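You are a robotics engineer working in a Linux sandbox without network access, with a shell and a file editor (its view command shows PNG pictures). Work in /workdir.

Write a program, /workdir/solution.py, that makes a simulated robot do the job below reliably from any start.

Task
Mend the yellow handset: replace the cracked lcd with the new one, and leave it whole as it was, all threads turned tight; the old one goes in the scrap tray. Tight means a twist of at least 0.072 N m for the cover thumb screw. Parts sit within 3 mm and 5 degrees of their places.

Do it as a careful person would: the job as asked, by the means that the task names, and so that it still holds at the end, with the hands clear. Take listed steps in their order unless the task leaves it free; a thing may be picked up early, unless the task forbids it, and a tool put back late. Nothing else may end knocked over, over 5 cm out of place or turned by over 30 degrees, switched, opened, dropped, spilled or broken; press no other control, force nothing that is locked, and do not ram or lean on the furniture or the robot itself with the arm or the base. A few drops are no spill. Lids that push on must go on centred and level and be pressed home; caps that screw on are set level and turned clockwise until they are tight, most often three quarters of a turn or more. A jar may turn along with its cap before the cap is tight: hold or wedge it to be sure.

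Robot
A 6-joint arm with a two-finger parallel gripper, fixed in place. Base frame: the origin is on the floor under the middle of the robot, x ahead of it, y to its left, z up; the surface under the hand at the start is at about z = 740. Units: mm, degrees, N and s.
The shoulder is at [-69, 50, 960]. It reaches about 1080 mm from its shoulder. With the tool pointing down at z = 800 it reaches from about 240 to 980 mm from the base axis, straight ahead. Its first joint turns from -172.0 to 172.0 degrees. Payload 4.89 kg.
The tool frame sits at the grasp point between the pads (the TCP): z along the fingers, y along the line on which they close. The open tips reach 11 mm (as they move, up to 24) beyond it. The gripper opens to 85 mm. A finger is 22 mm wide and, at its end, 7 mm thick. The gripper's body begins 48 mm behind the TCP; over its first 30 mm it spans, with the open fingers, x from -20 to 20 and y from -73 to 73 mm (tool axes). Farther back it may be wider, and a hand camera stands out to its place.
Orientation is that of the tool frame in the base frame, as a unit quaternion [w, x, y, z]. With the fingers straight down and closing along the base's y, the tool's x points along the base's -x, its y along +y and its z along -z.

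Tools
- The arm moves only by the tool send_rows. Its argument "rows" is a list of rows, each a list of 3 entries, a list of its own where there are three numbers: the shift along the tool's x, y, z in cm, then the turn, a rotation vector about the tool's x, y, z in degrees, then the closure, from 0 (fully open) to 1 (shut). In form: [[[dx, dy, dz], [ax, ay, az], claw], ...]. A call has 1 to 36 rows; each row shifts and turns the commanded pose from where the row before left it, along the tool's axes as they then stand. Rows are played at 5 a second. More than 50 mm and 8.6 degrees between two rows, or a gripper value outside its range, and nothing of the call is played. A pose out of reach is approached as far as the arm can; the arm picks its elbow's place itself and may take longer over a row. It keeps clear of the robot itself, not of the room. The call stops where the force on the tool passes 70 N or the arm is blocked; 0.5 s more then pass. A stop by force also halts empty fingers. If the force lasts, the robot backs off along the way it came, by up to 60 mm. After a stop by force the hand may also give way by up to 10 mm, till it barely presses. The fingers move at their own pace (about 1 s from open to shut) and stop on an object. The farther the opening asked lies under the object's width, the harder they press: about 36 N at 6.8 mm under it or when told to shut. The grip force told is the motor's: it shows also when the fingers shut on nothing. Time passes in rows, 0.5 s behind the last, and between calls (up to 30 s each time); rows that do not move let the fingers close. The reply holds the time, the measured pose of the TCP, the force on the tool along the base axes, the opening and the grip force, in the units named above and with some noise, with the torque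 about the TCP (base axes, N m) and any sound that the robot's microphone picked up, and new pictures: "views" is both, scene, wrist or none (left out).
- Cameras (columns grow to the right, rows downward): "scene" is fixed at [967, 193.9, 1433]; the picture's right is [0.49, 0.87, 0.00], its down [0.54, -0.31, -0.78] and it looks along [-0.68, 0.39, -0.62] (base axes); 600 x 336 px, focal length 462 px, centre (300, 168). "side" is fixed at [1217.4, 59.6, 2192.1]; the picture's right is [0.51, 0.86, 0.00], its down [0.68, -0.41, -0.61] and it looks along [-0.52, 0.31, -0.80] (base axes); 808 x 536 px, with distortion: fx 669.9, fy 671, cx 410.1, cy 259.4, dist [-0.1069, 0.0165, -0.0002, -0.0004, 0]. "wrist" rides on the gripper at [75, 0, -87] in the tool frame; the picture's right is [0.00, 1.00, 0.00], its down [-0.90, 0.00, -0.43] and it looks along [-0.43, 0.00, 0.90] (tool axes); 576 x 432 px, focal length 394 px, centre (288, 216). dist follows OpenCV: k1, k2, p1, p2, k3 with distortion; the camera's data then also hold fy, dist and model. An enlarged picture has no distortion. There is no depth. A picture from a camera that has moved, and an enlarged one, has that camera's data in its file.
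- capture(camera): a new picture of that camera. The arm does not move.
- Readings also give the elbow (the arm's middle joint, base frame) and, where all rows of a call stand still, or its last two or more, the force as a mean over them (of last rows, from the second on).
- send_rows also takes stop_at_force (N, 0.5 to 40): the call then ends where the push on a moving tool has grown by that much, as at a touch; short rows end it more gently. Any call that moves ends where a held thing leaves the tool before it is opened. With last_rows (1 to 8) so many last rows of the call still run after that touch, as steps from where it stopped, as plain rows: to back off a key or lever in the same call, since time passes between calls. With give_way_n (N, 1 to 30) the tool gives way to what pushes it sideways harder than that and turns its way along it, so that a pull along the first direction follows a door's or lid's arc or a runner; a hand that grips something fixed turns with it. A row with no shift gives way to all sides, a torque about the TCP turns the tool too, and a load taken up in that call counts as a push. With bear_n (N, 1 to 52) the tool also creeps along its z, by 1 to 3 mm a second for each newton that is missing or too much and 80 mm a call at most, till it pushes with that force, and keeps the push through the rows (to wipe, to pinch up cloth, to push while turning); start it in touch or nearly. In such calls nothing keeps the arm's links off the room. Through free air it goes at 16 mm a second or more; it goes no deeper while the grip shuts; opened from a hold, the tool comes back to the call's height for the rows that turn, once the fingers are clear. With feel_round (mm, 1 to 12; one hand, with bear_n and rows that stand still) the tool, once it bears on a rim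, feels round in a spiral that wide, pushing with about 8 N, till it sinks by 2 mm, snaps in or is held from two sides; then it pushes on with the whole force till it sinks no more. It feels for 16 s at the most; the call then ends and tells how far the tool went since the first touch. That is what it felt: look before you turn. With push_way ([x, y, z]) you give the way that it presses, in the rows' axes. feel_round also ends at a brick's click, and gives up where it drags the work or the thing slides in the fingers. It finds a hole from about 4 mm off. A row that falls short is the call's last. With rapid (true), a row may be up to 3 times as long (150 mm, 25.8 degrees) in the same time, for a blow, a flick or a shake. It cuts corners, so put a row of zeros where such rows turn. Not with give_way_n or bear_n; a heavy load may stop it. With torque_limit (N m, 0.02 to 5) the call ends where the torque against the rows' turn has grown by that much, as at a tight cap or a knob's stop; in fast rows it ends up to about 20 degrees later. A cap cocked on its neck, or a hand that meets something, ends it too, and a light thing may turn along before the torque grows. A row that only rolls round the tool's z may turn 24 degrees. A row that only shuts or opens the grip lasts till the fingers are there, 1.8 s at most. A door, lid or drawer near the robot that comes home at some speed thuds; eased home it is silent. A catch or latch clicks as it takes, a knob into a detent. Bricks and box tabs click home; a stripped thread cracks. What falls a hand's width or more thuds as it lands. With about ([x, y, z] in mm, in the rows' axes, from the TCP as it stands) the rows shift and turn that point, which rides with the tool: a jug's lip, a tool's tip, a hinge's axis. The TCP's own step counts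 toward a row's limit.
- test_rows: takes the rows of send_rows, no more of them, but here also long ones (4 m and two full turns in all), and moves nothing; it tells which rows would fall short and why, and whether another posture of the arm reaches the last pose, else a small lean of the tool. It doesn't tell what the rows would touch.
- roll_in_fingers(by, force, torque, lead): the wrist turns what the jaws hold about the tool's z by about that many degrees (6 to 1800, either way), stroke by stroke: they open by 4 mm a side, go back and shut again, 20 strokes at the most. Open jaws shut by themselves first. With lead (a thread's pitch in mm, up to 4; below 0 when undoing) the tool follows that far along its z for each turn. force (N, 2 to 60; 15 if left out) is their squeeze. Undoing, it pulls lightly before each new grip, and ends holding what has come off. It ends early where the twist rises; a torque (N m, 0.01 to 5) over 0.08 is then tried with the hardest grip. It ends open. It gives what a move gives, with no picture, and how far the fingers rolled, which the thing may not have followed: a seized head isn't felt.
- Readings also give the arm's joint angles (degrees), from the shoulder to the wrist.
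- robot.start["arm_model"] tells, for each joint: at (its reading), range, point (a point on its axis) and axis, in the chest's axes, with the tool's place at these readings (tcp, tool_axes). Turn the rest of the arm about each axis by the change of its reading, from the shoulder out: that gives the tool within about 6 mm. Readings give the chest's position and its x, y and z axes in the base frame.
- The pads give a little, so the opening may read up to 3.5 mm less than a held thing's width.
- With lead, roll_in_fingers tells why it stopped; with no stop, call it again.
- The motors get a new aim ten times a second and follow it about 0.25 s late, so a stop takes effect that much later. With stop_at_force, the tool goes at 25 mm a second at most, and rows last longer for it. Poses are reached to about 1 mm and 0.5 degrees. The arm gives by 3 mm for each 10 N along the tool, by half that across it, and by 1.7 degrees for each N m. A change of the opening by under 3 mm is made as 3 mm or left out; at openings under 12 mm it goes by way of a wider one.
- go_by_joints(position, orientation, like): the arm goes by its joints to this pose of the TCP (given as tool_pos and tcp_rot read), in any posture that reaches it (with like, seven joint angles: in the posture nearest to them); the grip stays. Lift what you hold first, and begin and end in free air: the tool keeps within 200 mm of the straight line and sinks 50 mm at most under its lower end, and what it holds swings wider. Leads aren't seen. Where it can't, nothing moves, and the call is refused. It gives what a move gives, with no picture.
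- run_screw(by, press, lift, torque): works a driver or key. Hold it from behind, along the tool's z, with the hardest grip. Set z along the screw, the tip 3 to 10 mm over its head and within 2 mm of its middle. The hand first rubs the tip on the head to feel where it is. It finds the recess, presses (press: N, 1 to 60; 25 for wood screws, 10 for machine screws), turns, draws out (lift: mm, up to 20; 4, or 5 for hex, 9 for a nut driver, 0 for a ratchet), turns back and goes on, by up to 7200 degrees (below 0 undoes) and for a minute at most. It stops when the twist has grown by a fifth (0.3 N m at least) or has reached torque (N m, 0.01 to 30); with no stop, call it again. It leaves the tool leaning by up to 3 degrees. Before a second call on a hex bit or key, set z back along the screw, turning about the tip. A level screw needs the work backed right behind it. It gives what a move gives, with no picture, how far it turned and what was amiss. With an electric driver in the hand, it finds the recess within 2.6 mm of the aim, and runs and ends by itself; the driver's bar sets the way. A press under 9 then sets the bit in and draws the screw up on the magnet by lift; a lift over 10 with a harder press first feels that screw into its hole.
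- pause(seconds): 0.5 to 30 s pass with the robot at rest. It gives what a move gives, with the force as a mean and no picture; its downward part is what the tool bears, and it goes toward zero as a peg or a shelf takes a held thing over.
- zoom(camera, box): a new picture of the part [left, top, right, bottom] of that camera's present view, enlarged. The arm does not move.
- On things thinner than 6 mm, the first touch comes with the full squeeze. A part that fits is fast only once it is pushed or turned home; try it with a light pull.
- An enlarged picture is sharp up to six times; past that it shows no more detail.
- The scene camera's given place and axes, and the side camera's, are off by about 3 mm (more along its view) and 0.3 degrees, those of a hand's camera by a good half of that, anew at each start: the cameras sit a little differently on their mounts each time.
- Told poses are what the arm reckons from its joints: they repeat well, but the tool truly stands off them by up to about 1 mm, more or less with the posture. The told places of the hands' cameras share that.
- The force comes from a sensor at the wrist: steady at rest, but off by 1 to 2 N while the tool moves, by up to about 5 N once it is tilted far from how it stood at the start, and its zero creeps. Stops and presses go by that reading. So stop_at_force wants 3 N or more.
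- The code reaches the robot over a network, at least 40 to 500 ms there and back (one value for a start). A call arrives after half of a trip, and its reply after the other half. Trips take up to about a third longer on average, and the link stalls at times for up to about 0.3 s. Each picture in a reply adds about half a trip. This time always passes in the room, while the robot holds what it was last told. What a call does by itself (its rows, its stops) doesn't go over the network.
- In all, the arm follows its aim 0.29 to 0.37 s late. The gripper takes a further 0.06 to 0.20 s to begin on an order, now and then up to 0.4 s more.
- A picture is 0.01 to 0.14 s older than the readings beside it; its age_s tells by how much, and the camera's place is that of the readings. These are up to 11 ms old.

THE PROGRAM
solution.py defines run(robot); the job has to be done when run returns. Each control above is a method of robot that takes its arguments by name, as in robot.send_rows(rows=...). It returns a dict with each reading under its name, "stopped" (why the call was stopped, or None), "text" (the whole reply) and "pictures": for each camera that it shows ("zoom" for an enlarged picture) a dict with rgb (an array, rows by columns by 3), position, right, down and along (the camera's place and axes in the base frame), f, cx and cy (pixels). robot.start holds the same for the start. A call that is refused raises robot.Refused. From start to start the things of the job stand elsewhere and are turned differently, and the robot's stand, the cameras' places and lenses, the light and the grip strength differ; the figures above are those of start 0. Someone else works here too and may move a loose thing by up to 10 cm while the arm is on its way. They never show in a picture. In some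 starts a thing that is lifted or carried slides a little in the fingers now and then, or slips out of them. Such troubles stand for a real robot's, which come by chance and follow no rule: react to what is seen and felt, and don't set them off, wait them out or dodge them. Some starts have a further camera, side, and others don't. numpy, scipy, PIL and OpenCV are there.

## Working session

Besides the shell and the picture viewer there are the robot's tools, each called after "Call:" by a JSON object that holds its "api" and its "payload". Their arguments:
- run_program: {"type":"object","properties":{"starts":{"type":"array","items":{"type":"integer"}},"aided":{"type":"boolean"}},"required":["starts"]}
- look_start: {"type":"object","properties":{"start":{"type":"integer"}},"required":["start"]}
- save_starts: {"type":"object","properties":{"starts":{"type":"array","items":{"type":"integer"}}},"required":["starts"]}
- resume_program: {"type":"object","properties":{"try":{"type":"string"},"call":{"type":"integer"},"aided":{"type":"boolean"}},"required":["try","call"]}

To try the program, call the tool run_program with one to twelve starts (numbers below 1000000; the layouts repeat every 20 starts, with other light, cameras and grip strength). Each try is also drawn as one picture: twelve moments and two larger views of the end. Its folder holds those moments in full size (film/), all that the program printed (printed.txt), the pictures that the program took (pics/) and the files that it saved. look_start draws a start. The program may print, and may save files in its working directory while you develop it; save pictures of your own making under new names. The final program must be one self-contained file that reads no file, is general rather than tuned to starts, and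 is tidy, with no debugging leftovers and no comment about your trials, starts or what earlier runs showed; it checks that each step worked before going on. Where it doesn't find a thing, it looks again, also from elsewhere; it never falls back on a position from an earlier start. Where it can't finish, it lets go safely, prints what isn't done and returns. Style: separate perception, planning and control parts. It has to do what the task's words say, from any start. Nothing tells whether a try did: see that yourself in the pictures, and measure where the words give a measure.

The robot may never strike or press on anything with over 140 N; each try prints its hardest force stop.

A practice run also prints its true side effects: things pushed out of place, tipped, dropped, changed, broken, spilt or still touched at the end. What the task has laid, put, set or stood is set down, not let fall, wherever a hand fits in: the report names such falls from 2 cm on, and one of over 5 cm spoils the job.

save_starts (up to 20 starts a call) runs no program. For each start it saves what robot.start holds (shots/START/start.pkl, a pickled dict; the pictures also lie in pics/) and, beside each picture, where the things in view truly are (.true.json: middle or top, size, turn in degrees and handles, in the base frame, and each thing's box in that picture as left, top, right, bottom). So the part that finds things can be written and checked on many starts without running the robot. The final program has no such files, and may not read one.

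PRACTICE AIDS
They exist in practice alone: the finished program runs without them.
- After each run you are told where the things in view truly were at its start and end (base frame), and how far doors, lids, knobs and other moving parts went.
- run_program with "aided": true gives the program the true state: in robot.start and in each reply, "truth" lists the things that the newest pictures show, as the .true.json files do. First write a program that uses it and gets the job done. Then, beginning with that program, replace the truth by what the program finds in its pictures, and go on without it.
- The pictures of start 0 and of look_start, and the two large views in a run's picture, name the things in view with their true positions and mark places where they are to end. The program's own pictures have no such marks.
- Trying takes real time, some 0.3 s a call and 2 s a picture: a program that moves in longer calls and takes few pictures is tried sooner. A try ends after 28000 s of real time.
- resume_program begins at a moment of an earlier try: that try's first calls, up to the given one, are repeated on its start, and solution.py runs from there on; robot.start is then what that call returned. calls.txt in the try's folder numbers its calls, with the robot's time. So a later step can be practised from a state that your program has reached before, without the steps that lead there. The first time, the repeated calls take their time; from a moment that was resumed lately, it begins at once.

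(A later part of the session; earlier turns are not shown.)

```bash
cd /workdir; cat dev/debug.py dev/build.sh dev/resume.sh dev/lg.sh dev/pt.py; ls runs | tail -20; cat solution.py | tail -80
```

```text
# ---------------------------------------------------------------- development hooks
import pickle as _pk, builtins as _bi, traceback as _tb
np.set_printoptions(precision=2, suppress=True, linewidth=200)
_LOG = open('log.txt', 'w'); _S = {'n': 0, 't': 0, 'truth': {}, 'calls': 0, 'step': 0}
_ALL = (COVER, CHASSIS, BOARD, NEW_LCD, OLD_LCD, STAND, TRAY, SHORT_REST, LONG_REST, *SCREWS)
def log(*a): _bi.print(f"[{_S['t']:6.1f} c{_S['calls']}]", *a, file=_LOG, flush=True)
def print(*a): _bi.print(f"[{_S['t']:.0f}]", *a); log('##', *a)
def _show(T):
    r = turn_of(spin(z=-yaw_of(T)) @ (T if T[2, 2] > 0 else T @ DOWN)); return f"{place_of(T)} y{yaw_of(T):.2f} t{r[0]:.1f},{r[1]:.1f}"
class _Robot:
    def __init__(s, r): s.r = r; s.start = r.start; s.Refused = r.Refused
    def __getattr__(s, k):
        f = getattr(s.r, k)
        def g(**kw):
            if k == 'send_rows' and _S.get('light'): kw = dict(kw)
            rep = f(**kw); _S['calls'] += 1; _S['t'] = rep.get('t', _S['t']); _S['rep'] = rep
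            if 'tool_pos' in rep:
                ex = [l for l in rep['text'].split('\n') if not l.startswith(('t:', 'tool_pos', 'tcp_rot', 'wrist_force', 'torque:', 'finger_', 'elbow', 'chest', 'joint', 'mean force'))]
                _S['line'] = f"    {k}{len(kw.get('rows', []))} { {a: b for a, b in kw.items() if a not in ('rows', 'push_way') and b} or ''} j6={rep['joint angles'][6]} F={rep['wrist_force']} Tz={rep['torque'][2]} gap={rep['finger_gap']} ff={rep['finger_force']} " + ' '.join(ex)
                if k != 'send_rows': log(_S.pop('line'))
            return rep
        return g
_follow = Arm.follow
def _f(self, poses, **o):
    r = None
    for i in range(0, len(poses), 36):
        try: r = _follow(self, poses[i:i + 36], **o)
        finally:
            last = poses[i:i + 36][-1]
            log(f"p={place_of(self.tool).round(1)} e={(place_of(self.tool) - place_of(last)).round(1)} {wrap(yaw_of(self.tool) - yaw_of(last)):.1f}", _S.pop('line', ''))
        if r: break
    return r
Arm.follow = _f
_view = Cameras.view
def _v(self, camera='wrist'):
    v = _view(self, camera); _S['n'] += 1; rep = _S['rep']; pic = rep['pictures'][camera]; n = f"v{_S['n']:03d}"
    job = _S['job']; b = job.bench
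    _pk.dump(dict(pic=pic, truth=rep.get('truth'), pose=v.pose, tint=v.tint, clear=np.packbits(v.clear), gap=self.arm.gap, tool=v.tool, mount=self.mount, corr=self.correction,
                  handset=b and b.handset, poses=b and {t.name: p for t, p in b.poses.items()}, load=job.load and (job.load.name, job.held)), open(n + '.pkl', 'wb'))
    for t in rep.get('truth') or []: _S['truth'][t['name']] = t
    v.name = n; log('  view', n, camera); return v
Cameras.view = _v
_NAMES = {'back cover': 'handset back cover', 'chassis': 'handset chassis', 'new LCD': 'new lcd', 'screw stand': 'screw stand', 'scrap tray': 'scrap tray', 'main board': 'main board', 'old LCD': 'cracked lcd'}
def _truth(thing):
    for k, t in _S['truth'].items():
        if _NAMES.get(thing.name, '?') in k: return f"truth {t.get('centre')} y{t.get('yaw')} t{t.get('tilt')}"
    return ''
_fit = fit
def fit(thing, guess, views, slack, *a, **k):
    f = _fit(thing, guess, views, slack, *a, **k)
    log(f"      fit {thing.name} {[getattr(v,'name','') for v in views]} {_show(f.pose)} sup {f.support:.2f} seen {f.seen:.2f}"); return f
def _wrap(cls, name):
    f = getattr(cls, name)
    def g(self, *a, **k):
        d = lambda x: x.name if isinstance(x, Thing) else _show(x) if isinstance(x, np.ndarray) and x.shape == (4, 4) else f"Grip({_show(x.tool)} w{x.width} o{x.opening})" if isinstance(x, Grip) else str([t.name for t in x]) if isinstance(x, list) and x and isinstance(x[0], Thing) else str(x)[:60]
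        log('>', name, *map(d, a)); r = f(self, *a, **k)
        if name == 'check_load': log('< held', _show(self.held @ DOWN))
        if name == 'measure_handset': log('< handset', _show(self.bench.handset), 'fingers', place_of(self.arm.fingers), 'corr', place_of(self.cameras.correction))
        if r is not None: log('<', name, d(r), _truth(a[0]) if a and isinstance(a[0], Thing) else '')
        return r
    setattr(cls, name, g)
for _n in ('survey locate confirm pick check_load set_down let_go measure_handset lay_aside scrap_old_lcd put_in take_out_screw put_in_screw insert tighten make_safe '
           'feel_height lift_clear withdraw find_screw recover_screw stow_screw restore_loose_parts check_screw turn_over nudge_free').split():
    if hasattr(Repair, _n): _wrap(Repair, _n)
for _n in 'plan_grip plan_spot plan_scrap_place'.split(): _wrap(Bench, _n)
for _n in 'feel_in'.split(): _wrap(Arm, _n)
def _plain(x):
    if isinstance(x, Thing): return ('THING', _ALL.index(x))
    if type(x) is dict: return {_plain(k): _plain(v) for k, v in x.items()}
    if type(x) in (list, set): return type(x)(_plain(v) for v in x)
    return x
def _back(x):
    if type(x) is tuple and x and isinstance(x[0], str) and x[0] == 'THING': return _ALL[x[1]]
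    if type(x) is dict: return {_back(k): _back(v) for k, v in x.items()}
    if type(x) in (list, set): return type(x)(_back(v) for v in x)
    return x
def _own(o): return _plain({k: v for k, v in vars(o).items() if not isinstance(v, (_Robot, Arm, Kinematics, Cameras, Bench, View))})
def _save(job):
    _pk.dump(dict(S={k: _S[k] for k in ('calls', 'step', 't', 'n')}, job=_own(job), arm=_own(job.arm), kin=_own(job.kinematics), cam=_own(job.cameras), bench=job.bench and {k: v for k, v in _own(job.bench).items() if k != 'cells'}), open(f"state_c{_S['calls']}.pkl", 'wb'))
    log(f"=== STATE c{_S['calls']} step {_S['step']}")
_RESUME = None
_init = Repair.__init__
def _i(self, robot):
    _S['job'] = self
    if _RESUME: robot.start['pictures'] = {'wrist': dict(position=[0, 0, 0], right=[1, 0, 0], down=[0, 1, 0], along=[0, 0, 1])}
    _init(self, robot)
    if _RESUME:
        st = _pk.loads(_RESUME); _S.update(st['S']); _S['skip'] = _S['step']
        vars(self).update(_back(st['job'])); vars(self.arm).update(_back(st['arm'])); vars(self.kinematics).update(st['kin']); vars(self.cameras).update(st['cam'])
        self.bench = Bench(self.kinematics, st['bench']['handset']); vars(self.bench).update(_back(st['bench'])); _S['resafe'] = st.get('safe')
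Repair.__init__ = _i
_steps = Repair.steps
def _st(self):
    for i, (name, step) in enumerate(_steps(self)):
        if i < _S.get('skip', 0): continue
        _S['step'] = i
        if _S.pop('resafe', None): self.make_safe()
        _save(self); yield name, step
Repair.steps = _st
_safe = Repair.make_safe
def _ms(self):
    _save(self); st = _pk.load(open(f"state_c{_S['calls']}.pkl", 'rb')); st['safe'] = True; _pk.dump(st, open(f"state_c{_S['calls']}.pkl", 'wb')); return _safe(self)
Repair.make_safe = _ms
_run = run
def run(robot):
    try: _run(_Robot(robot))
    except Exception: log(_tb.format_exc()); raise
#!/bin/sh
# build.sh [extra files]: solution.py = src + extras
cd /workdir && cat dev/src/[a-z]_*.py "$@" > solution.py && python -m py_compile solution.py && wc -l solution.py
#!/bin/sh
# resume.sh RUN CALL [extra files]: build a debug solution that goes on from a saved state
cd /workdir; r=$1; c=$2; shift 2
python -c "
import base64,zlib
print('import base64 as _b, zlib as _z\n_RESUME = _z.decompress(_b.b64decode(%r))'%base64.b64encode(zlib.compress(open('runs/$r/state_c$c.pkl','rb').read())))" > /tmp/resume_state.py
sh dev/build.sh dev/debug.py /tmp/resume_state.py "$@"
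#!/bin/sh
# lg.sh run from_t to_t : log excerpt, duplicates and poor fits folded
awk -v a=$2 -v b=$3 '{t=substr($0,2,6)+0} t>=a && t<=b' /workdir/runs/$1/log.txt | sed -e 's/; the commanded pose.*//' -e 's/the force on the tool changed by as much as was asked/FORCE/' -e "s/'stop_at_force'/saf/" -e 's/send_rows/r/' -e 's/  */ /g' | awk '/ fit /{k=$0; sub(/ y-?[0-9].*/,"",k); n=split($0,w," "); if (w[n-2]+0<'${4:-0.5}') next; if (k==last) next; last=k} {print}' | cut -c1-190
# offline helpers
import sys,pickle,time,glob,json
exec(''.join(open(f).read() for f in sorted(glob.glob('/workdir/dev/src/[a-d]_*.py'))))
np.set_printoptions(precision=2,suppress=True,linewidth=200)
RUNS='/workdir/runs/'
MOUNT=np.eye(4); MOUNT[:3,3]=75,0,-87
_a=np.radians(25.4); MOUNT[:3,:3]=np.array([[0,1,0],[-np.cos(_a),0,-np.sin(_a)],[-np.sin(_a),0,np.cos(_a)]]).T
def mkview(f,gap=85,tint=None,corr=np.eye(4)):
    d=pickle.load(open(RUNS+f+'.pkl','rb')); p=d['pic']; c=camera_pose(p)
    v=View(p,c@corr,table_tint(p['rgb']) if tint is None else tint); v.tool=c@inv(MOUNT); v.hide_fingers(v.tool,gap); v.rep=d['rep']; v.raw=p['rgb']; return v
def tint_of(f): return table_tint(pickle.load(open(RUNS+f+'.pkl','rb'))['pic']['rgb'])
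PAL={0:(0,0,0),TABLE:(120,160,190),GREY:(230,230,230),DARK:(60,60,60),YELLOW:(0,230,255),ORANGE:(0,130,255),RED:(0,0,220),GREEN:(0,200,0),CYAN:(220,200,0),BLUE:(255,0,0),OTHER:(255,0,255)}
def classes(v):
    o=np.zeros(v.rgb.shape,'u1')
    for k,c in PAL.items(): o[v.colours==k]=c
    return o
def draw(v,items,s=1,mask=True):
    im=v.raw[:,:,::-1].copy(); im=(255*(im/255.)**0.7).astype('u1')
    if mask: im[v.clear==0]=im[v.clear==0]//2+np.array([60,0,60],'u1')
    im=cv2.resize(im,None,fx=s,fy=s,interpolation=cv2.INTER_CUBIC)
    for th,T in items:
        pts,tg,ac,n=match_edges(v,th.edges,T,0.8)
        for p in v.project(apply(T,th.edges.points)): cv2.circle(im,tuple(np.round((p+.5)*s-.5).astype(int)),0 if s==1 else 1,(0,0,255),-1)
        pp=v.project(apply(T,pts)); ok=np.abs(((pp-tg)*ac).sum(1))<0.5
        for p in pp[ok]: cv2.circle(im,tuple(np.round((p+.5)*s-.5).astype(int)),0 if s==1 else 1,(0,255,0),-1)
    return im
def mont(ims,cols,out='/workdir/pics/m1.png'):
    h=max(i.shape[0] for i in ims); w=max(i.shape[1] for i in ims)
    ims=[np.pad(i,((0,h-i.shape[0]),(0,w-i.shape[1]),(0,0))) for i in ims]
    while len(ims)%cols: ims.append(ims[0]*0)
    cv2.imwrite(out,np.vstack([np.hstack(ims[i:i+cols]) for i in range(0,len(ims),cols)]))
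def show(T): 
    r=turn_of(spin(z=-yaw_of(T))@T); return f"{place_of(T)} yaw {yaw_of(T):.2f} tilt {r[0]:.1f},{r[1]:.1f}"
def sf(f): return f"{show(f.pose)} sup {f.support:.2f} seen {f.seen:.2f}"
def resid(th,pairs,verbose=True):
    # mean signed miss per straight/round edge group: positive = found edge lies outside the model's
    E=th.edges; keys=[]
    for p,n in zip(E.points,E.normals):
        keys.append((round(float(n[0])),round(float(n[1])),round(float(p@n),1),float(p[2])) if max(abs(n))>0.9999 else ('circ',int(np.sign(n[0]))*(abs(n[0])>.7),int(np.sign(n[1]))*(abs(n[1])>.7),round(p[0]/20)))
    out={}
    for v,T in pairs:
        pts,tg,ac,_=match_edges(v,E,T,0.8); m=-((v.project(apply(T,pts))-tg)*ac).sum(1); d={}
        for p,mm in zip(pts,m):
            k=keys[int(np.argmin(np.abs(E.points-p).sum(1)))]; d.setdefault(k,[]).append(mm)
        for k in dict.fromkeys(keys): out.setdefault(k,[]).append(np.median(d[k]) if len(d.get(k,[]))>=3 else np.nan)
    for k,v in out.items():
        if not np.all(np.isnan(v)): print('  ',k,np.array(v))
def lv(run,n,corr=None):
    d=pickle.load(open(f'{RUNS}{run}/v{n:03d}.pkl','rb')); p=d['pic']; told=camera_pose(p)
    v=View(p,d['pose'] if corr is None else told@corr,d['tint']); v.raw=p['rgb']; v.d=d; v.tool=d['tool']; v.told=told
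    v.clear=np.unpackbits(d['clear'])[:v.clear.size].reshape(v.clear.shape); v.truth={t['name']:t for t in d['truth'] or []}; return v
def collected(run):
    out={}
    for l in open(f'{RUNS}{run}/log.txt'):
        if 'COLLECTED' in l:
            w=l.split('COLLECTED ')[1].strip(); out.setdefault(w[:-5],[]).append(int(w[-3:]))
    return out
THINGS={t.name:t for t in (COVER,CHASSIS,BOARD,NEW_LCD,OLD_LCD,STAND,TRAY,SHORT_REST,LONG_REST)}
015_start13
015_start17
015_start2
015_start3
015_start5
015_start6
016_start0
016_start2
016_start4
017_start0
017_start2
017_start3
017_start9
018_start0
019_start0
020_start9
021_start0
021_start3
022_start0
023_start0
for _n in 'plan_grip plan_spot plan_scrap_place'.split(): _wrap(Bench, _n)
for _n in 'feel_in'.split(): _wrap(Arm, _n)
def _plain(x):
    if isinstance(x, Thing): return ('THING', _ALL.index(x))
    if type(x) is dict: return {_plain(k): _plain(v) for k, v in x.items()}
    if type(x) in (list, set): return type(x)(_plain(v) for v in x)
    return x
def _back(x):
    if type(x) is tuple and x and isinstance(x[0], str) and x[0] == 'THING': return _ALL[x[1]]
    if type(x) is dict: return {_back(k): _back(v) for k, v in x.items()}
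    if type(x) in (list, set): return type(x)(_back(v) for v in x)
    return x
def _own(o): return _plain({k: v for k, v in vars(o).items() if not isinstance(v, (_Robot, Arm, Kinematics, Cameras, Bench, View))})
def _save(job):
    _pk.dump(dict(S={k: _S[k] for k in ('calls', 'step', 't', 'n')}, job=_own(job), arm=_own(job.arm), kin=_own(job.kinematics), cam=_own(job.cameras), bench=job.bench and {k: v for k, v in _own(job.bench).items() if k != 'cells'}), open(f"state_c{_S['calls']}.pkl", 'wb'))
    log(f"=== STATE c{_S['calls']} step {_S['step']}")
_RESUME = None
_init = Repair.__init__
def _i(self, robot):
    _S['job'] = self
    if _RESUME: robot.start['pictures'] = {'wrist': dict(position=[0, 0, 0], right=[1, 0, 0], down=[0, 1, 0], along=[0, 0, 1])}
    _init(self, robot)
    if _RESUME:
        st = _pk.loads(_RESUME); _S.update(st['S']); _S['skip'] = _S['step']
        vars(self).update(_back(st['job'])); vars(self.arm).update(_back(st['arm'])); vars(self.kinematics).update(st['kin']); vars(self.cameras).update(st['cam'])
        self.bench = Bench(self.kinematics, st['bench']['handset']); vars(self.bench).update(_back(st['bench'])); _S['resafe'] = st.get('safe')
Repair.__init__ = _i
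_steps = Repair.steps
def _st(self):
    for i, (name, step) in enumerate(_steps(self)):
        if i < _S.get('skip', 0): continue
        _S['step'] = i
        if _S.pop('resafe', None): self.make_safe()
        _save(self); yield name, step
Repair.steps = _st
_safe = Repair.make_safe
def _ms(self):
    _save(self); st = _pk.load(open(f"state_c{_S['calls']}.pkl", 'rb')); st['safe'] = True; _pk.dump(st, open(f"state_c{_S['calls']}.pkl", 'wb')); return _safe(self)
Repair.make_safe = _ms
_run = run
def run(robot):
    try: _run(_Robot(robot))
    except Exception: log(_tb.format_exc()); raise
import base64 as _b, zlib as _z
_RESUME = _z.decompress(_b.b64decode(b'eJztnH9MU1cUx1toixI3dcOfQSVON1yAKG6TOPDdqQH1SYU6xR8gfW0ftlj6uvZVfihYVEDdG/7gMX9gnBg1xkwlGnUq8VVMcOiYGS4xmY6BGxInKC5bpm7TvR9tFVdoQ1z853z+6Ou799xzv/fcc995/adORWWHQSZSyEYy8vmscFHqCbPZzuKvMQo7TVpZXM7IaTYJffCNQCMjt7C40sEEZ1M60V5hpggDq2YURtIsXJVGykza+S7ehrDliDYhWSbLctJmZ5mhFkeONT8mU0/ZyJgch5k2ETYbkc8yAzJtpJ6y2GmbQ0+zFSyjFC1ZJsRikEwqWFxWws6Q69gyVsNG4nJcgStKWeObjNJA51tJYVBQVhy7cYPUH8zI41m1Wj3nKY/4gctoVrdxhlNacxcmC4hndrnHzIvP1T7g/Nn588fyMpgQPk4GPix8yFRWymolDexGRkFTlJk1vmEcIqzVOKz7Ssfw2kdFnkq+ZmnHfhp87GDD5TZu72FUHOnUcPjlmhtHFuShwdj5mRf4drcdN+9mUPnIeBLTqr/s+iW9GLnvvePejx6458+n97nsObcn7I7ehALSHrycsPIpEb1TYBejyqZMFtruQ3dIiag6LkvgYJLk3Yl5Z2kUcipqERKvA7RosoB9oefqEmdT0ZTtEwfpw32w5H74hPTNdX9E1nKrwo4mtRaw3g2SxBKmnF5DWvHdUO3MTe1Y0MTOd8cdaeOqx2So7zzeWTvCmnw4R5+HFO72rZIdp0p+0KRr3x5/+1TK4SmZxci59Moy44HqWpMjvV4xvPPcEyHX+JBKiwswpAq9mchlk7Bfl4jwh2eFySIeHj47eoouHiwt4ZDkSo1uPirKrqVPuDOxHE3DmEGjx6e6am7LLoSPmo38tXdNjgnvNyENGaxs7dTTi6V9MVeitt/GNFFXzeio4VJihHM1EvezuQLd2dUw5caAdBSSuWPuEMMab3uRTFMVt1WHgrXx60qr1krt6m1IWiqRRwaynP9G6tq46jr8aieXO+pivSnxut8D15O9ux1zt3vzxXPvGbftyppZXGEyV1Ra/DA0fCSXYRlYn6dLcfvp4qTlGKkcX8npyX0pDVKR5qvRJXdTo73pIOb4uoWotYDP2klLkJC6YUULkZjLvL3g3Ph2b4nrkfHiskXPFTrvTBOXTf/2r6f3scJ/Brnm6rSS/N1rvf2edrcdJ+7W0C1I1iueZ4GZyu1l9aJpi8EljUlzddc8TprDOc/VzQ6RLndoTcuN/p1LTtBS5BEmOdVL9y1W1N2OFEPLnzA9IZUnZZYpj3/8Zghf7XrSQrJ87TMZSJZklLR49gr5epRrM9lpH2KC+JtwvvK896zyGCN81Z1+zj1VCdofEs4L09sZZQ7lsPhy+NwG762MrDBemFZmajTfau3gtthCin/+7AYnluIODcLP1+17zG/svtlT1hMP52Eq2jVo/mktJ4t6a19IRSe3f/CclZoyHVZ/SdXczI/L/9T6+Y+tHZh274mLZx8tcAW0waF8reZrM22iLL2Kvby9Zr8ghvpbW/j7SBxruRsbNv5DgsuPWl8Qd3wr1xb90ffyCJyLPhQTyz8esbjtiWPNJ2O5clR55fTZM9ii6uPNB6YS2OstmUlfNMViIwYWJgpZ2/4kLTVzxz0/h10S62CUOtKiN0pvHUbCYrCTvYd4dFiJSpgl9dakjIbrhPcsJdQcO56yLA+52zGPnac/a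kXdrerUYtSTmnONJ2OTIsp66H8hxEorZRffmfgE/HjWbHUSi/cv7ZPs0LGPElKb6R5l2zTckEMpfmSjDQHJNlbhoX1T2bTyZkzK0VU9qpQX3Usu17w0lbK+qXwpKRAZsEr5K1T5dWCJyqsMeoUquwJWqeibysz+ZwpS6vN7VEkO24xU/vIywFg6GIWOsPl6cWjAqVKxpOgmPf9jZrWvHzPT30nrfTIAAAAAAAAAAAAAAAAAAAAAAAAAAAAAAAAAAAAAAAAAAAAAAAAAAAAAAAAAAAAAAAAAAAAAAAAAAAAAAAAAAAAA+J8R/3XXEfMvXBNdBQ=='))
def _exp(robot):
    job = Repair(robot); arm = job.arm; H = job.bench.handset
    arm.move_frame(inv(arm.fingers)); job.cameras.correction = np.eye(4)
    def raw(name, rows, **k):
        p0 = place_of(arm.tool); j0 = arm.joints[6]; r = robot.send_rows(rows=rows, **k); arm.note(r); log('RAW', name, place_of(arm.tool) - p0, arm.joints[6] - j0, _S.pop('line'))
    arm.claw = 0.0
    arm.go(job.kinematics.with_roll(apply(H, (0, 0, 150)), -100))
    raw('a .2x*20', [[[0.02, 0, 0], [0, 0, 0], 0]] * 20)
    raw('a2 .05z*30', [[[0, 0, 0.005], [0, 0, 0], 0]] * 30)
    raw('b 8deg .2z*20', [[[0, 0, 0.02], [0, 0, 8], 0]] * 20)
    raw('c -22deg -.6z*8 rapid', [[[0, 0, -0.06], [0, 0, -22], 0]] * 8, rapid=True)
    raw('d 22deg 2z*8 rapid', [[[0, 0, 0.2], [0, 0, 22], 0]] * 8, rapid=True)
    raw('e -22deg -.3z*8', [[[0, 0, -0.03], [0, 0, -22], 0]] * 8)
    raw('e2 8deg -.05z*30', [[[0, 0, -0.005], [0, 0, 8], 0]] * 30)
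    raw('e3 -22deg -.1z*10 rapid', [[[0, 0, -0.01], [0, 0, -22], 0]] * 10, rapid=True)
    def joint_go(T):
        x, y, z, w = Rotation.from_matrix(T[:3, :3]).as_quat()
        r = robot.go_by_joints(position=place_of(T).tolist(), orientation=[w, x, y, z], like=arm.joints.tolist()); arm.note(r); log('JOINT', place_of(arm.tool) - place_of(T), wrap(yaw_of(arm.tool) - yaw_of(T)), r['text'][-200:].replace('\n', ' | '))
    for d in ((0, 0, 0), (3, 0, 0), (0, 2, 0), (0, 0, 0), (0.5, 0.5, 0)):
        T = shift(*d) @ job.kinematics.with_roll(apply(H, (0, 0, 150)), -100); joint_go(T); raw('zero', [[[0, 0, 0], [0, 0, 0], 0]] * 2)
    arm.aim = T
    for h in (143, 85):
        for roll in np.linspace(-165, 165, 7) * (1 if h > 100 else -1):
            arm.go(job.kinematics.with_roll(apply(H, (0, 0, h)), roll)); robot.pause(seconds=0.5); v = job.cameras.view(); log('CIRCLE', h, roll, v.name)
    for post in POSTS:
        S = apply(H, (post, 0, 36 + 32.8)) + (0.3, 0.8, 0)
        arm.claw = 1 - 26 / 85
        arm.go(raised(arm.aim, 20)); arm.go(job.kinematics.with_roll(S + (0, 0, 30), -160)); arm.go(job.kinematics.with_roll(S, -160), pace=SLOW)
        for i in range(9):
            p0 = place_of(arm.tool); arm.jaws(8); r = robot.pause(seconds=0.5); arm.note(r); y = arm.tool[:3, 1]
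            log('GRIP', post, arm.joints[6], 'y', y[:2].round(3).tolist(), 'open', p0.tolist(), 'shut', place_of(arm.tool).tolist(), 'F', r['wrist_force'], 'Fy', round(float(np.array(r['wrist_force']) @ y), 2))
            arm.jaws(26)
            if i < 8: arm.follow([arm.aim @ spin(z=8 * (k + 1)) for k in range(5)])
    arm.rise(60)
_run = _exp
```

```bash
cd /workdir; cat runs/021_start3/printed.txt | head -40; sh dev/lg.sh 021_start3 500 620 0.6 | grep -v "^\[.*\] p=" | head -80
```

```text
[313] While taking off the back cover: it slipped out of the fingers.
[391] While taking off the chassis: it slipped out of the fingers.
[573] While fitting the new LCD: the new LCD is not down in its seat.
[618] While fitting the new LCD: the new LCD is not down in its seat.
[663] While fitting the new LCD: the new LCD is not down in its seat.
[712] While fitting the new LCD: the new LCD is not down in its seat.
[765] While fitting the new LCD: the new LCD is not down in its seat.
[813] While fitting the new LCD: the new LCD is not down in its seat.
[813] Not done, from fitting the new LCD on: it went wrong again and again.
[ 503.0 c233] > check_load
[ 503.0 c234] view v044 wrist
[ 503.0 c234] < held [ 0.62 0. 23.72] y-0.00 t0.0,0.0
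[ 503.0 c234] > plan_scrap_place [ 0.62 0. 23.72] y-0.00 t0.0,0.0 -44.91396628889056
[ 503.0 c234] < plan_scrap_place [326.33 692.93 743.84] y-44.97 t0.0,0.0 
[ 503.0 c234] > set_down [326.33 692.93 743.84] y-44.97 t0.0,0.0
[ 507.2 c235] > check_load
[ 507.2 c236] view v045 wrist
[ 507.2 c236] fit old LCD ['v045'] [327.01 693.94 772.17] y-44.45 t0.2,-0.3 sup 0.98 seen 0.47
[ 507.2 c236] fit old LCD ['v045'] [326.55 694.51 773.02] y-44.70 t0.2,-0.2 sup 1.00 seen 0.47
[ 507.2 c236] < held [ 0.88 -0. 23.72] y-0.37 t0.0,-0.0
[ 512.4 c238] > let_go
[ 515.4 c240] < set_down True 
[ 515.4 c240] === STATE c240 step 8
[ 515.4 c240] > put_in new LCD
[ 515.4 c240] > locate new LCD
[ 524.4 c243] view v046 wrist
[ 526.2 c245] view v047 wrist
[ 526.2 c245] fit new LCD ['v046', 'v047'] [ 24.81 629.52 741.01] y-123.36 t0.6,-0.2 sup 0.92 seen 0.71
[ 526.2 c245] < locate [ 24.81 629.52 741.01] y-123.36 t0.6,-0.2 truth [23.0, 630.0, 742.0] y-123.0 t0
[ 526.2 c245] > plan_grip new LCD [ 24.81 629.52 741.01] y-123.36 t0.6,-0.2 -45.02670615184769
[ 526.2 c245] < plan_grip Grip([ 0. 0. 23.44] y-0.00 t0.0,-0.0 w40 o51) truth [23.0, 630.0, 742.0] y-123.0 t0
[ 526.2 c245] > pick new LCD Grip([ 0. 0. 23.44] y-0.00 t0.0,-0.0 w40 o51)
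[ 529.2 c246] > confirm new LCD
[ 529.2 c247] view v048 wrist
[ 529.2 c247] fit new LCD ['v048'] [ 24.51 629.76 741.01] y-123.36 t0.6,-0.2 sup 0.93 seen 0.87
[ 529.2 c247] < confirm [ 24.51 629.76 741.01] y-123.36 t0.6,-0.2 truth [23.0, 630.0, 742.0] y-123.0 t0
[ 535.5 c250] > lift_clear
[ 540.7 c251] > check_load
[ 540.7 c252] view v049 wrist
[ 540.7 c252] fit new LCD ['v049'] [ 26.5 628.34 762.06] y-123.30 t0.6,-0.5 sup 0.90 seen 0.60
[ 540.7 c252] fit new LCD ['v049'] [ 26.04 627.65 761.02] y-123.28 t0.5,-0.9 sup 0.90 seen 0.60
[ 540.7 c252] < held [-1.86 0.07 23.09] y-0.08 t0.0,0.0
[ 540.7 c252] > insert [119.32 736.89 760.84] y-45.03 t0.0,0.0
[ 549.9 c254] > check_load
[ 549.9 c255] view v050 wrist
[ 549.9 c255] fit new LCD ['v050'] [120.22 738.51 786.95] y-45.04 t-0.3,-0.0 sup 0.77 seen 0.60
[ 549.9 c255] fit new LCD ['v050'] [121.71 737.05 784.36] y-45.26 t-0.3,-2.6 sup 0.78 seen 0.60
[ 549.9 c255] fit new LCD ['v050'] [121.73 737.02 784.31] y-45.27 t-0.3,-2.6 sup 0.78 seen 0.60
[ 549.9 c255] fit new LCD ['v050'] [121.71 737.04 784.35] y-45.25 t-0.3,-2.6 sup 0.78 seen 0.60
[ 549.9 c255] fit new LCD ['v050'] [121.79 736.96 784.21] y-45.26 t-0.3,-2.7 sup 0.78 seen 0.60
[ 549.9 c255] fit new LCD ['v050'] [121.8 736.96 784.19] y-45.27 t-0.3,-2.7 sup 0.78 seen 0.60
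[ 549.9 c255] fit new LCD ['v050'] [121.74 737.01 784.29] y-45.26 t-0.3,-2.6 sup 0.78 seen 0.60
[ 549.9 c255] fit new LCD ['v050'] [121.7 737.05 784.36] y-45.25 t-0.3,-2.6 sup 0.78 seen 0.60
[ 549.9 c255] fit new LCD ['v050'] [121.79 736.96 784.21] y-45.27 t-0.3,-2.7 sup 0.76 seen 0.61
[ 549.9 c255] fit new LCD ['v050'] [121.77 736.98 784.24] y-45.26 t-0.3,-2.7 sup 0.78 seen 0.60
[ 549.9 c255] fit new LCD ['v050'] [121.69 737.06 784.38] y-45.26 t-0.3,-2.6 sup 0.77 seen 0.60
[ 549.9 c255] fit new LCD ['v050'] [121.76 737. 784.26] y-45.26 t-0.3,-2.7 sup 0.78 seen 0.60
[ 549.9 c255] < held [-1.96 0.07 23.09] y-0.18 t0.0,0.0
[ 552.0 c256] > feel_in 783.9258620603115
[ 566.8 c258] < feel_in True 
[ 566.8 c258] > let_go
[ 569.6 c260] > locate new LCD
[ 571.2 c262] view v051 wrist
[ 573.0 c264] view v052 wrist
[ 573.0 c264] fit new LCD ['v051', 'v052'] [119.15 737.34 762.14] y-45.00 t-0.0,-0.5 sup 0.97 seen 0.71
[ 573.0 c264] < locate [119.15 737.34 762.14] y-45.00 t-0.0,-0.5 truth [118.0, 737.0, 764.0] y-45.0 t0
[ 573.0 c264] ## While fitting the new LCD: the new LCD is not down in its seat.
[ 573.0 c264] === STATE c264 step 8
[ 573.0 c264] > make_safe
[ 573.0 c264] > let_go
[ 576.3 c266] > put_in new LCD
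[ 576.3 c266] > locate new LCD
[ 577.9 c268] view v053 wrist
[ 579.7 c270] view v054 wrist
[ 579.7 c270] fit new LCD ['v053', 'v054'] [119.26 737.21 761.98] y-45.04 t-0.0,-0.9 sup 0.97 seen 0.71
[ 579.7 c270] < locate [119.26 737.21 761.98] y-45.04 t-0.0,-0.9 truth [118.0, 737.0, 764.0] y-45.0 t0
[ 579.7 c270] > plan_grip new LCD [119.26 737.21 761.98] y-45.04 t-0.0,-0.9 -45.02670615184769
[ 579.7 c270] < plan_grip Grip([ 0. 0. 23.44] y-0.00 t0.0,-0.0 w40 o51) truth [118.0, 737.0, 764.0] y-45.0 t0
[ 579.7 c270] > pick new LCD Grip([ 0. 0. 23.44] y-0.00 t0.0,-0.0 w40 o51)
[ 583.1 c271] > confirm new LCD
[ 583.1 c272] view v055 wrist
[ 583.1 c272] fit new LCD ['v055'] [118.99 737.08 761.98] y-44.90 t-0.0,-0.9 sup 0.98 seen 0.87
[ 583.1 c272] < confirm [118.99 737.08 761.98] y-44.90 t-0.0,-0.9 truth [118.0, 737.0, 764.0] y-45.0 t0
[ 589.6 c275] > lift_clear
[ 595.8 c276] > check_load
[ 595.8 c277] view v056 wrist
[ 595.8 c277] fit new LCD ['v056'] [119.45 737.92 787.11] y-44.76 t0.2,-1.2 sup 0.82 seen 0.61
[ 595.8 c277] fit new LCD ['v056'] [119.84 737.55 786.41] y-44.85 t0.2,-0.2 sup 0.86 seen 0.61
[ 595.8 c277] < held [-0.06 0.05 23.84] y-0.02 t-0.0,1.0
```

```bash
cd /workdir; grep -E "RAW|JOINT" runs/023_start0/log.txt | cut -c1-220; ls runs/023_start0 | head -50; sed -n 1,30p runs/023_start0/calls.txt | cut -c1-200
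```

```text
[  29.2 c15] RAW a .2x*20 [ 3.5 -2.1  0. ] -0.30000000000001137     send_rows20  j6=-100.4 F=[-0.3, 0.6, 0.0] Tz=0.0 gap=85.1 ff=0.1 
[  35.9 c16] RAW a2 .05z*30 [-0.4 -0.6 -2.8] 0.0     send_rows30  j6=-100.4 F=[0.4, 0.8, 0.4] Tz=0.02 gap=85.1 ff=0.1 
[  40.5 c17] RAW b 8deg .2z*20 [ 0.1  0.5 -3.9] 160.10000000000002     send_rows20  j6=59.7 F=[0.0, 0.3, 0.2] Tz=0.0 gap=85.1 ff=0.0 
[  42.8 c18] RAW c -22deg -.6z*8 rapid [-0.2 -0.1  4.1] -176.10000000000002     send_rows8 {'rapid': True} j6=-116.4 F=[0.2, 0.5, 0.3] Tz=0.01 gap=85.1 ff=0.0 
[  45.1 c19] RAW d 22deg 2z*8 rapid [  0.4  -0.3 -15.4] 176.2     send_rows8 {'rapid': True} j6=59.8 F=[0.0, 0.1, 0.5] Tz=0.01 gap=85.1 ff=0.2 
[  47.5 c20] RAW e -22deg -.3z*8 [-0.3  0.2  1.8] -176.3     send_rows8  j6=-116.5 F=[-0.2, 0.4, 0.4] Tz=0.0 gap=85.1 ff=0.1 
[  54.1 c21] RAW e2 8deg -.05z*30 [-0.3 -0.3  2.9] 239.9     send_rows30  j6=123.4 F=[0.2, 0.2, 0.2] Tz=0.0 gap=85.1 ff=0.2 
[  56.8 c22] RAW e3 -22deg -.1z*10 rapid [ 0.3 -0.1  1.5] -220.0     send_rows10 {'rapid': True} j6=-96.6 F=[-0.1, 0.1, 0.3] Tz=0.01 gap=85.1 ff=0.0 
[  57.8 c23] JOINT [ 0.21 -0.   -0.23] -0.05017335255587341 er_force: 0.1 | joint angles: [47.2, 27.6, 0.0, 93.9, 121.5, 89.9, -100.0] | elbow: [189.0, 149.0, 1336.9] | chest position: [0.0, 0.1, 960.0] | chest axes: [[1
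[  58.9 c24] RAW zero [ 0.   0.  -0.3] 0.0     send_rows2  j6=-100.0 F=[0.5, 0.2, -0.1] Tz=0.0 gap=85.1 ff=0.1 
[  59.8 c25] JOINT [-0.09  0.1  -0.23] -0.05017335255587341 er_force: 0.1 | joint angles: [47.0, 27.8, 0.0, 93.6, 121.3, 89.9, -100.2] | elbow: [190.0, 150.1, 1336.1] | chest position: [0.0, 0.1, 960.0] | chest axes: [[1
[  60.8 c26] RAW zero [0. 0. 0.] 0.0     send_rows2  j6=-100.2 F=[-0.2, 0.6, 0.2] Tz=0.0 gap=85.1 ff=0.0 
[  61.7 c27] JOINT [ 0.11 -0.5  -0.33] -0.05017335255587341 ger_force: 0.1 | joint angles: [47.3, 27.7, 0.0, 93.7, 121.4, 89.9, -99.9] | elbow: [189.0, 150.1, 1336.0] | chest position: [0.0, 0.1, 960.0] | chest axes: [[1
[  62.8 c28] RAW zero [0. 0. 0.] 0.0     send_rows2  j6=-99.9 F=[0.0, 0.3, 0.3] Tz=0.0 gap=85.1 ff=0.0 
[  63.7 c29] JOINT [-0.19  0.7  -0.13] -0.05017335255587341 ger_force: 0.1 | joint angles: [47.3, 27.6, 0.0, 93.9, 121.4, 89.9, -99.9] | elbow: [188.9, 149.1, 1337.0] | chest position: [0.0, 0.1, 960.0] | chest axes: [[1
[  64.8 c30] RAW zero [0. 0. 0.] 0.0     send_rows2  j6=-99.9 F=[0.2, 0.7, -0.1] Tz=0.0 gap=85.1 ff=0.1 
[  65.6 c31] JOINT [ 0.31 -0.3  -0.13] -0.05017335255587341 er_force: 0.0 | joint angles: [47.2, 27.6, 0.0, 93.8, 121.4, 89.9, -100.0] | elbow: [188.9, 149.1, 1337.0] | chest position: [0.0, 0.1, 960.0] | chest axes: [[1
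[  66.7 c32] RAW zero [0. 0. 0.] 0.0     send_rows2  j6=-100.0 F=[-0.1, 0.5, 0.1] Tz=0.0 gap=85.1 ff=0.1 
calls.txt
film
film.png
log.txt
pics
printed.txt
solution.py
v006.pkl
v007.pkl
v008.pkl
v009.pkl
v010.pkl
v011.pkl
v012.pkl
v013.pkl
v014.pkl
v015.pkl
v016.pkl
v017.pkl
v018.pkl
v019.pkl
1 1.1 s send_rows
2 1.2 s capture
3 5.7 s send_rows
4 5.7 s capture
5 9.3 s send_rows
6 9.3 s capture
7 12.4 s send_rows
8 12.5 s capture
9 15.5 s send_rows
10 15.6 s capture
11 17.5 s send_rows
12 21.7 s send_rows
13 22.8 s send_rows
14 24.5 s send_rows
15 29.2 s send_rows
16 35.9 s send_rows
17 40.5 s send_rows
18 42.8 s send_rows
19 45.1 s send_rows
20 47.5 s send_rows
21 54.1 s send_rows
22 56.8 s send_rows
23 57.8 s go_by_joints
24 58.9 s send_rows
25 59.8 s go_by_joints
26 60.8 s send_rows
27 61.7 s go_by_joints
28 62.8 s send_rows
29 63.7 s go_by_joints
30 64.8 s send_rows
```

```bash
cd /workdir; ls runs | tr '\n' ' '; echo; grep -l "left the tool" runs/*/log.txt runs/*/printed.txt 2>/dev/null; for f in runs/01[3-9]_* runs/02[01]_*; do echo "$f: $(head -5 $f/printed.txt | cut -c1-110 | tr '\n' '|')"; done
```

```text
002_start0 003_start0 004_start0 005_start0 006_start0 007_start0 008_start0 009_start0 010_start0 011_start0 012_start0 013_start0 014_start0 015_start13 015_start17 015_start2 015_start3 015_start5 015_start6 016_start0 016_start2 016_start4 017_start0 017_start2 017_start3 017_start9 018_start0 019_start0 020_start9 021_start0 021_start3 022_start0 023_start0 
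runs/017_start3/log.txt
runs/021_start3/log.txt
runs/011_start0/printed.txt
runs/014_start0/printed.txt
runs/013_start0: move: t=509.8 pos=[390.6, 556.4, 829.6] want=[390, 555, 830] rerr=[-0.34, 0.0, 0.0] F=[0.1, 0.4, 0.5] T=[-0.05|move: t=511.5 pos=[390.5, 556.2, 787.5] want=[390.0, 555.0, 786.9] rerr=[-0.23, 0.0, 0.0] F=[-0.1, 0.1, 0.4] T|grip: t=513.4 pos=[390.5, 555.9, 787.6] want=None rerr=[0.0, 0.34, 0.0] F=[0.4, 0.0, 0.3] T=[-0.01, 0.05, 0.03|     mean force: [0.09, -0.11, 0.38]|move: t=516.5 pos=[390.5, 555.9, 805.0] want=[390.0, 555.0, 804.9] rerr=[0.0, 0.46, 0.0] F=[-0.1, 0.3, -0.1] T|
runs/014_start0: at: t=8.9 p=[334.0, 555.2, 809.3] j6=161.4 F=[-0.3, 0.5, 0.6] T=[-0.07, -0.06, 0.02] gap=23.6 ff=0.1  |shut: t=10.2 p=[334.2, 555.0, 809.3] j6=161.4 F=[0.1, 0.4, 0.6] T=[-0.05, -0.03, 0.02] gap=14.8 ff=27.5  |loosen: t=11.1 p=[334.2, 555.0, 809.3] j6=159.4 F=[-0.3, 0.3, 0.4] T=[-0.01, -0.06, -0.04] gap=14.8 ff=27.5  |loosen: t=11.9 p=[334.2, 555.0, 809.3] j6=157.3 F=[0.4, 0.4, 0.3] T=[-0.06, 0.03, -0.02] gap=14.8 ff=27.1  |loosen: t=12.8 p=[334.2, 555.0, 809.3] j6=155.3 F=[-0.2, 0.5, 0.4] T=[-0.06, -0.06, -0.04] gap=14.8 ff=27.5  |
runs/015_start13: touch: t=29.6 p=[439.6, 505.6, 807.1] j6=-139.2 F=[0.3, 0.4, 0.8] T=[-0.05, 0.03, 0.02] gap=15.4 ff=0.1 stoppe|
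runs/015_start17: touch: t=26.1 p=[389.3, 555.4, 807.8] j6=-132.8 F=[-0.1, -0.5, 0.6] T=[0.08, -0.02, 0.0] gap=15.0 ff=0.1 stopp|
runs/015_start2: touch: t=28.7 p=[406.0, 555.0, 807.1] j6=-133.9 F=[0.1, 0.3, 0.7] T=[-0.04, -0.01, 0.01] gap=15.5 ff=0.1 stopp|
runs/015_start3: touch: t=27.3 p=[93.1, 711.4, 807.4] j6=-66.2 F=[-0.1, 0.5, 1.1] T=[-0.05, 0.01, 0.0] gap=15.1 ff=0.1 stopped |
runs/015_start5: touch: t=28.4 p=[439.6, 505.0, 807.6] j6=-139.2 F=[-0.2, -0.6, 1.4] T=[0.08, 0.0, 0.02] gap=14.4 ff=0.0 stoppe|
runs/015_start6: touch: t=29.8 p=[406.2, 555.4, 799.3] j6=-133.9 F=[-0.3, 0.1, 0.5] T=[0.0, -0.04, 0.02] gap=14.3 ff=0.0  |
runs/016_start0: base [0.02, 0.01, 0.02, 0.01, 0.02] dict_keys(['stopped', 'text', 't', 'tool_pos', 'tcp_rot', 'wrist_force', '|grip: t=10.8 p=[333.9, 555.3, 809.0] j6=51.1 F=[-0.3, 2.9, 0.4] T=[0.01, -0.07, 0.02] gap=14.8 ff=28.9  |[0.02, 0.0, 0.01]|loosened: t=16.4 p=[334.4, 554.9, 809.1] j6=-38.9 F=[1.2, 0.5, 0.4] T=[-0.07, 0.08, 0.0] gap=14.8 ff=29.3  |[0.03, 0.02, 0.02]|
runs/016_start2: base [0.0, -0.01, 0.0, -0.01, -0.01] dict_keys(['stopped', 'text', 't', 'tool_pos', 'tcp_rot', 'wrist_force', |grip: t=20.0 p=[383.7, 555.1, 809.0] j6=47.7 F=[0.1, -0.9, 0.5] T=[0.19, -0.01, -0.01] gap=14.7 ff=31.6  |[-0.02, -0.01, -0.01]|loosened: t=25.9 p=[383.9, 555.0, 809.2] j6=-42.3 F=[0.4, -0.4, 0.5] T=[0.06, -0.02, -0.03] gap=14.7 ff=31.4  |[0.0, 0.0, 0.0]|
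runs/016_start4: base [0.02, 0.01, 0.02, 0.02, 0.02] dict_keys(['stopped', 'text', 't', 'tool_pos', 'tcp_rot', 'wrist_force', '|grip: t=19.4 p=[284.0, 504.9, 808.8] j6=52.0 F=[0.1, 0.7, 0.4] T=[-0.03, 0.04, 0.0] gap=14.8 ff=37.1  |[0.0, 0.0, 0.0]|loosened: t=25.4 p=[284.5, 504.3, 808.9] j6=-38.1 F=[0.6, 0.2, 0.7] T=[-0.06, 0.0, 0.0] gap=14.8 ff=37.1  |[0.03, 0.02, 0.02]|
runs/017_start0: [362] While taking off the chassis: the chassis is caught.|[485] Not done, from scrapping the old LCD on: there is no place in the scrap tray that the hand can reach.|
runs/017_start2: [60] While looking over the bench: the new LCD is no longer where it was.|[519] While scrapping the old LCD: the old LCD met something above the tray's floor.|[526] Not done, from scrapping the old LCD on: the arm does not get to where it is sent.|Traceback (most recent call last):|  File "<frozen runpy>", line 203, in _run_module_as_main|
runs/017_start3: [56] While looking over the bench: the new LCD is no longer where it was.|[462] While taking off the main board: it slipped out of the fingers.|[470] While taking off the main board: there is no room for the fingers at the main board.|[477] While taking off the main board: there is no room for the fingers at the main board.|[481] While taking off the main board: there is no room for the fingers at the main board.|
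runs/017_start9: [360] While taking off the chassis: the chassis is caught.|[540] While fitting the new LCD: the new LCD is not down in its seat.|[555] While fitting the new LCD: the fingers did not get hold of the new LCD.|[571] While fitting the new LCD: the fingers did not get hold of the new LCD.|[634] While fitting the new LCD: the new LCD is not down in its seat.|
runs/018_start0: ['stopped', 'text', 't', 'tool_pos', 'tcp_rot', 'wrist_force', 'mean force', 'torque', 'finger_gap', 'finger_f|135.4 [334.2, 554.1, 810.3] [3.3, -1.4, 0.0] [0.0, -0.02, -0.02] 14.8|105.5 [334.8, 554.5, 810.3] [4.3, 1.6, -0.2] [-0.03, -0.07, -0.01] 14.8|75.3 [335.1, 554.9, 810.4] [4.4, 1.6, 0.3] [0.11, -0.12, 0.0] 14.8|45.2 [335.1, 555.2, 810.5] [5.3, 4.4, 0.0] [0.11, -0.13, 0.01] 14.8|
runs/019_start0: 429.7 {} [389.8, 552.5, 831.7] [-0.1, 0.8, 0.8] 12.0 []|430.8 {} [389.9, 552.7, 811.7] [0.5, 0.0, 0.2] 12.0 []|433.1 {'bear_n': 10} [390.0, 553.1, 794.3] [-1.8, -1.1, 10.1] 12.0 []|435.4 {'bear_n': 20} [390.2, 553.4, 794.0] [-2.9, -1.3, 21.0] 12.0 []|437.6 {'bear_n': 32} [390.3, 553.6, 793.8] [-4.8, -3.3, 31.9] 12.7 []|
runs/020_start9: 509.4 {} [602.6, 437.6, 791.2] [0.0, 0.1, -0.5] 40.0 []|520.5 {'bear_n': 8, 'feel_round': 3} [604.3, 437.6, 786.2] [1.1, 0.7, 1.0] 40.0 ['the tool went since the firs|521.7 {} [604.3, 437.5, 786.3] [1.0, 0.9, -0.1] 40.0 []|523.0 {} [604.3, 437.5, 786.3] [-0.4, -0.3, -0.5] 50.8 []|524.6 {} [603.5, 437.2, 825.8] [-0.3, 0.0, -0.8] 50.8 []|
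runs/021_start0: [724] While putting in a thumb screw: the screw does not get tight.|[742] While putting in a thumb screw: the fingers did not get hold of the thumb screw.|[760] While putting in a thumb screw: the fingers did not get hold of the thumb screw.|[779] While putting in a thumb screw: the fingers did not get hold of the thumb screw.|[797] While putting in a thumb screw: the fingers did not get hold of the thumb screw.|
runs/021_start3: [313] While taking off the back cover: it slipped out of the fingers.|[391] While taking off the chassis: it slipped out of the fingers.|[573] While fitting the new LCD: the new LCD is not down in its seat.|[618] While fitting the new LCD: the new LCD is not down in its seat.|[663] While fitting the new LCD: the new LCD is not down in its seat.|
```

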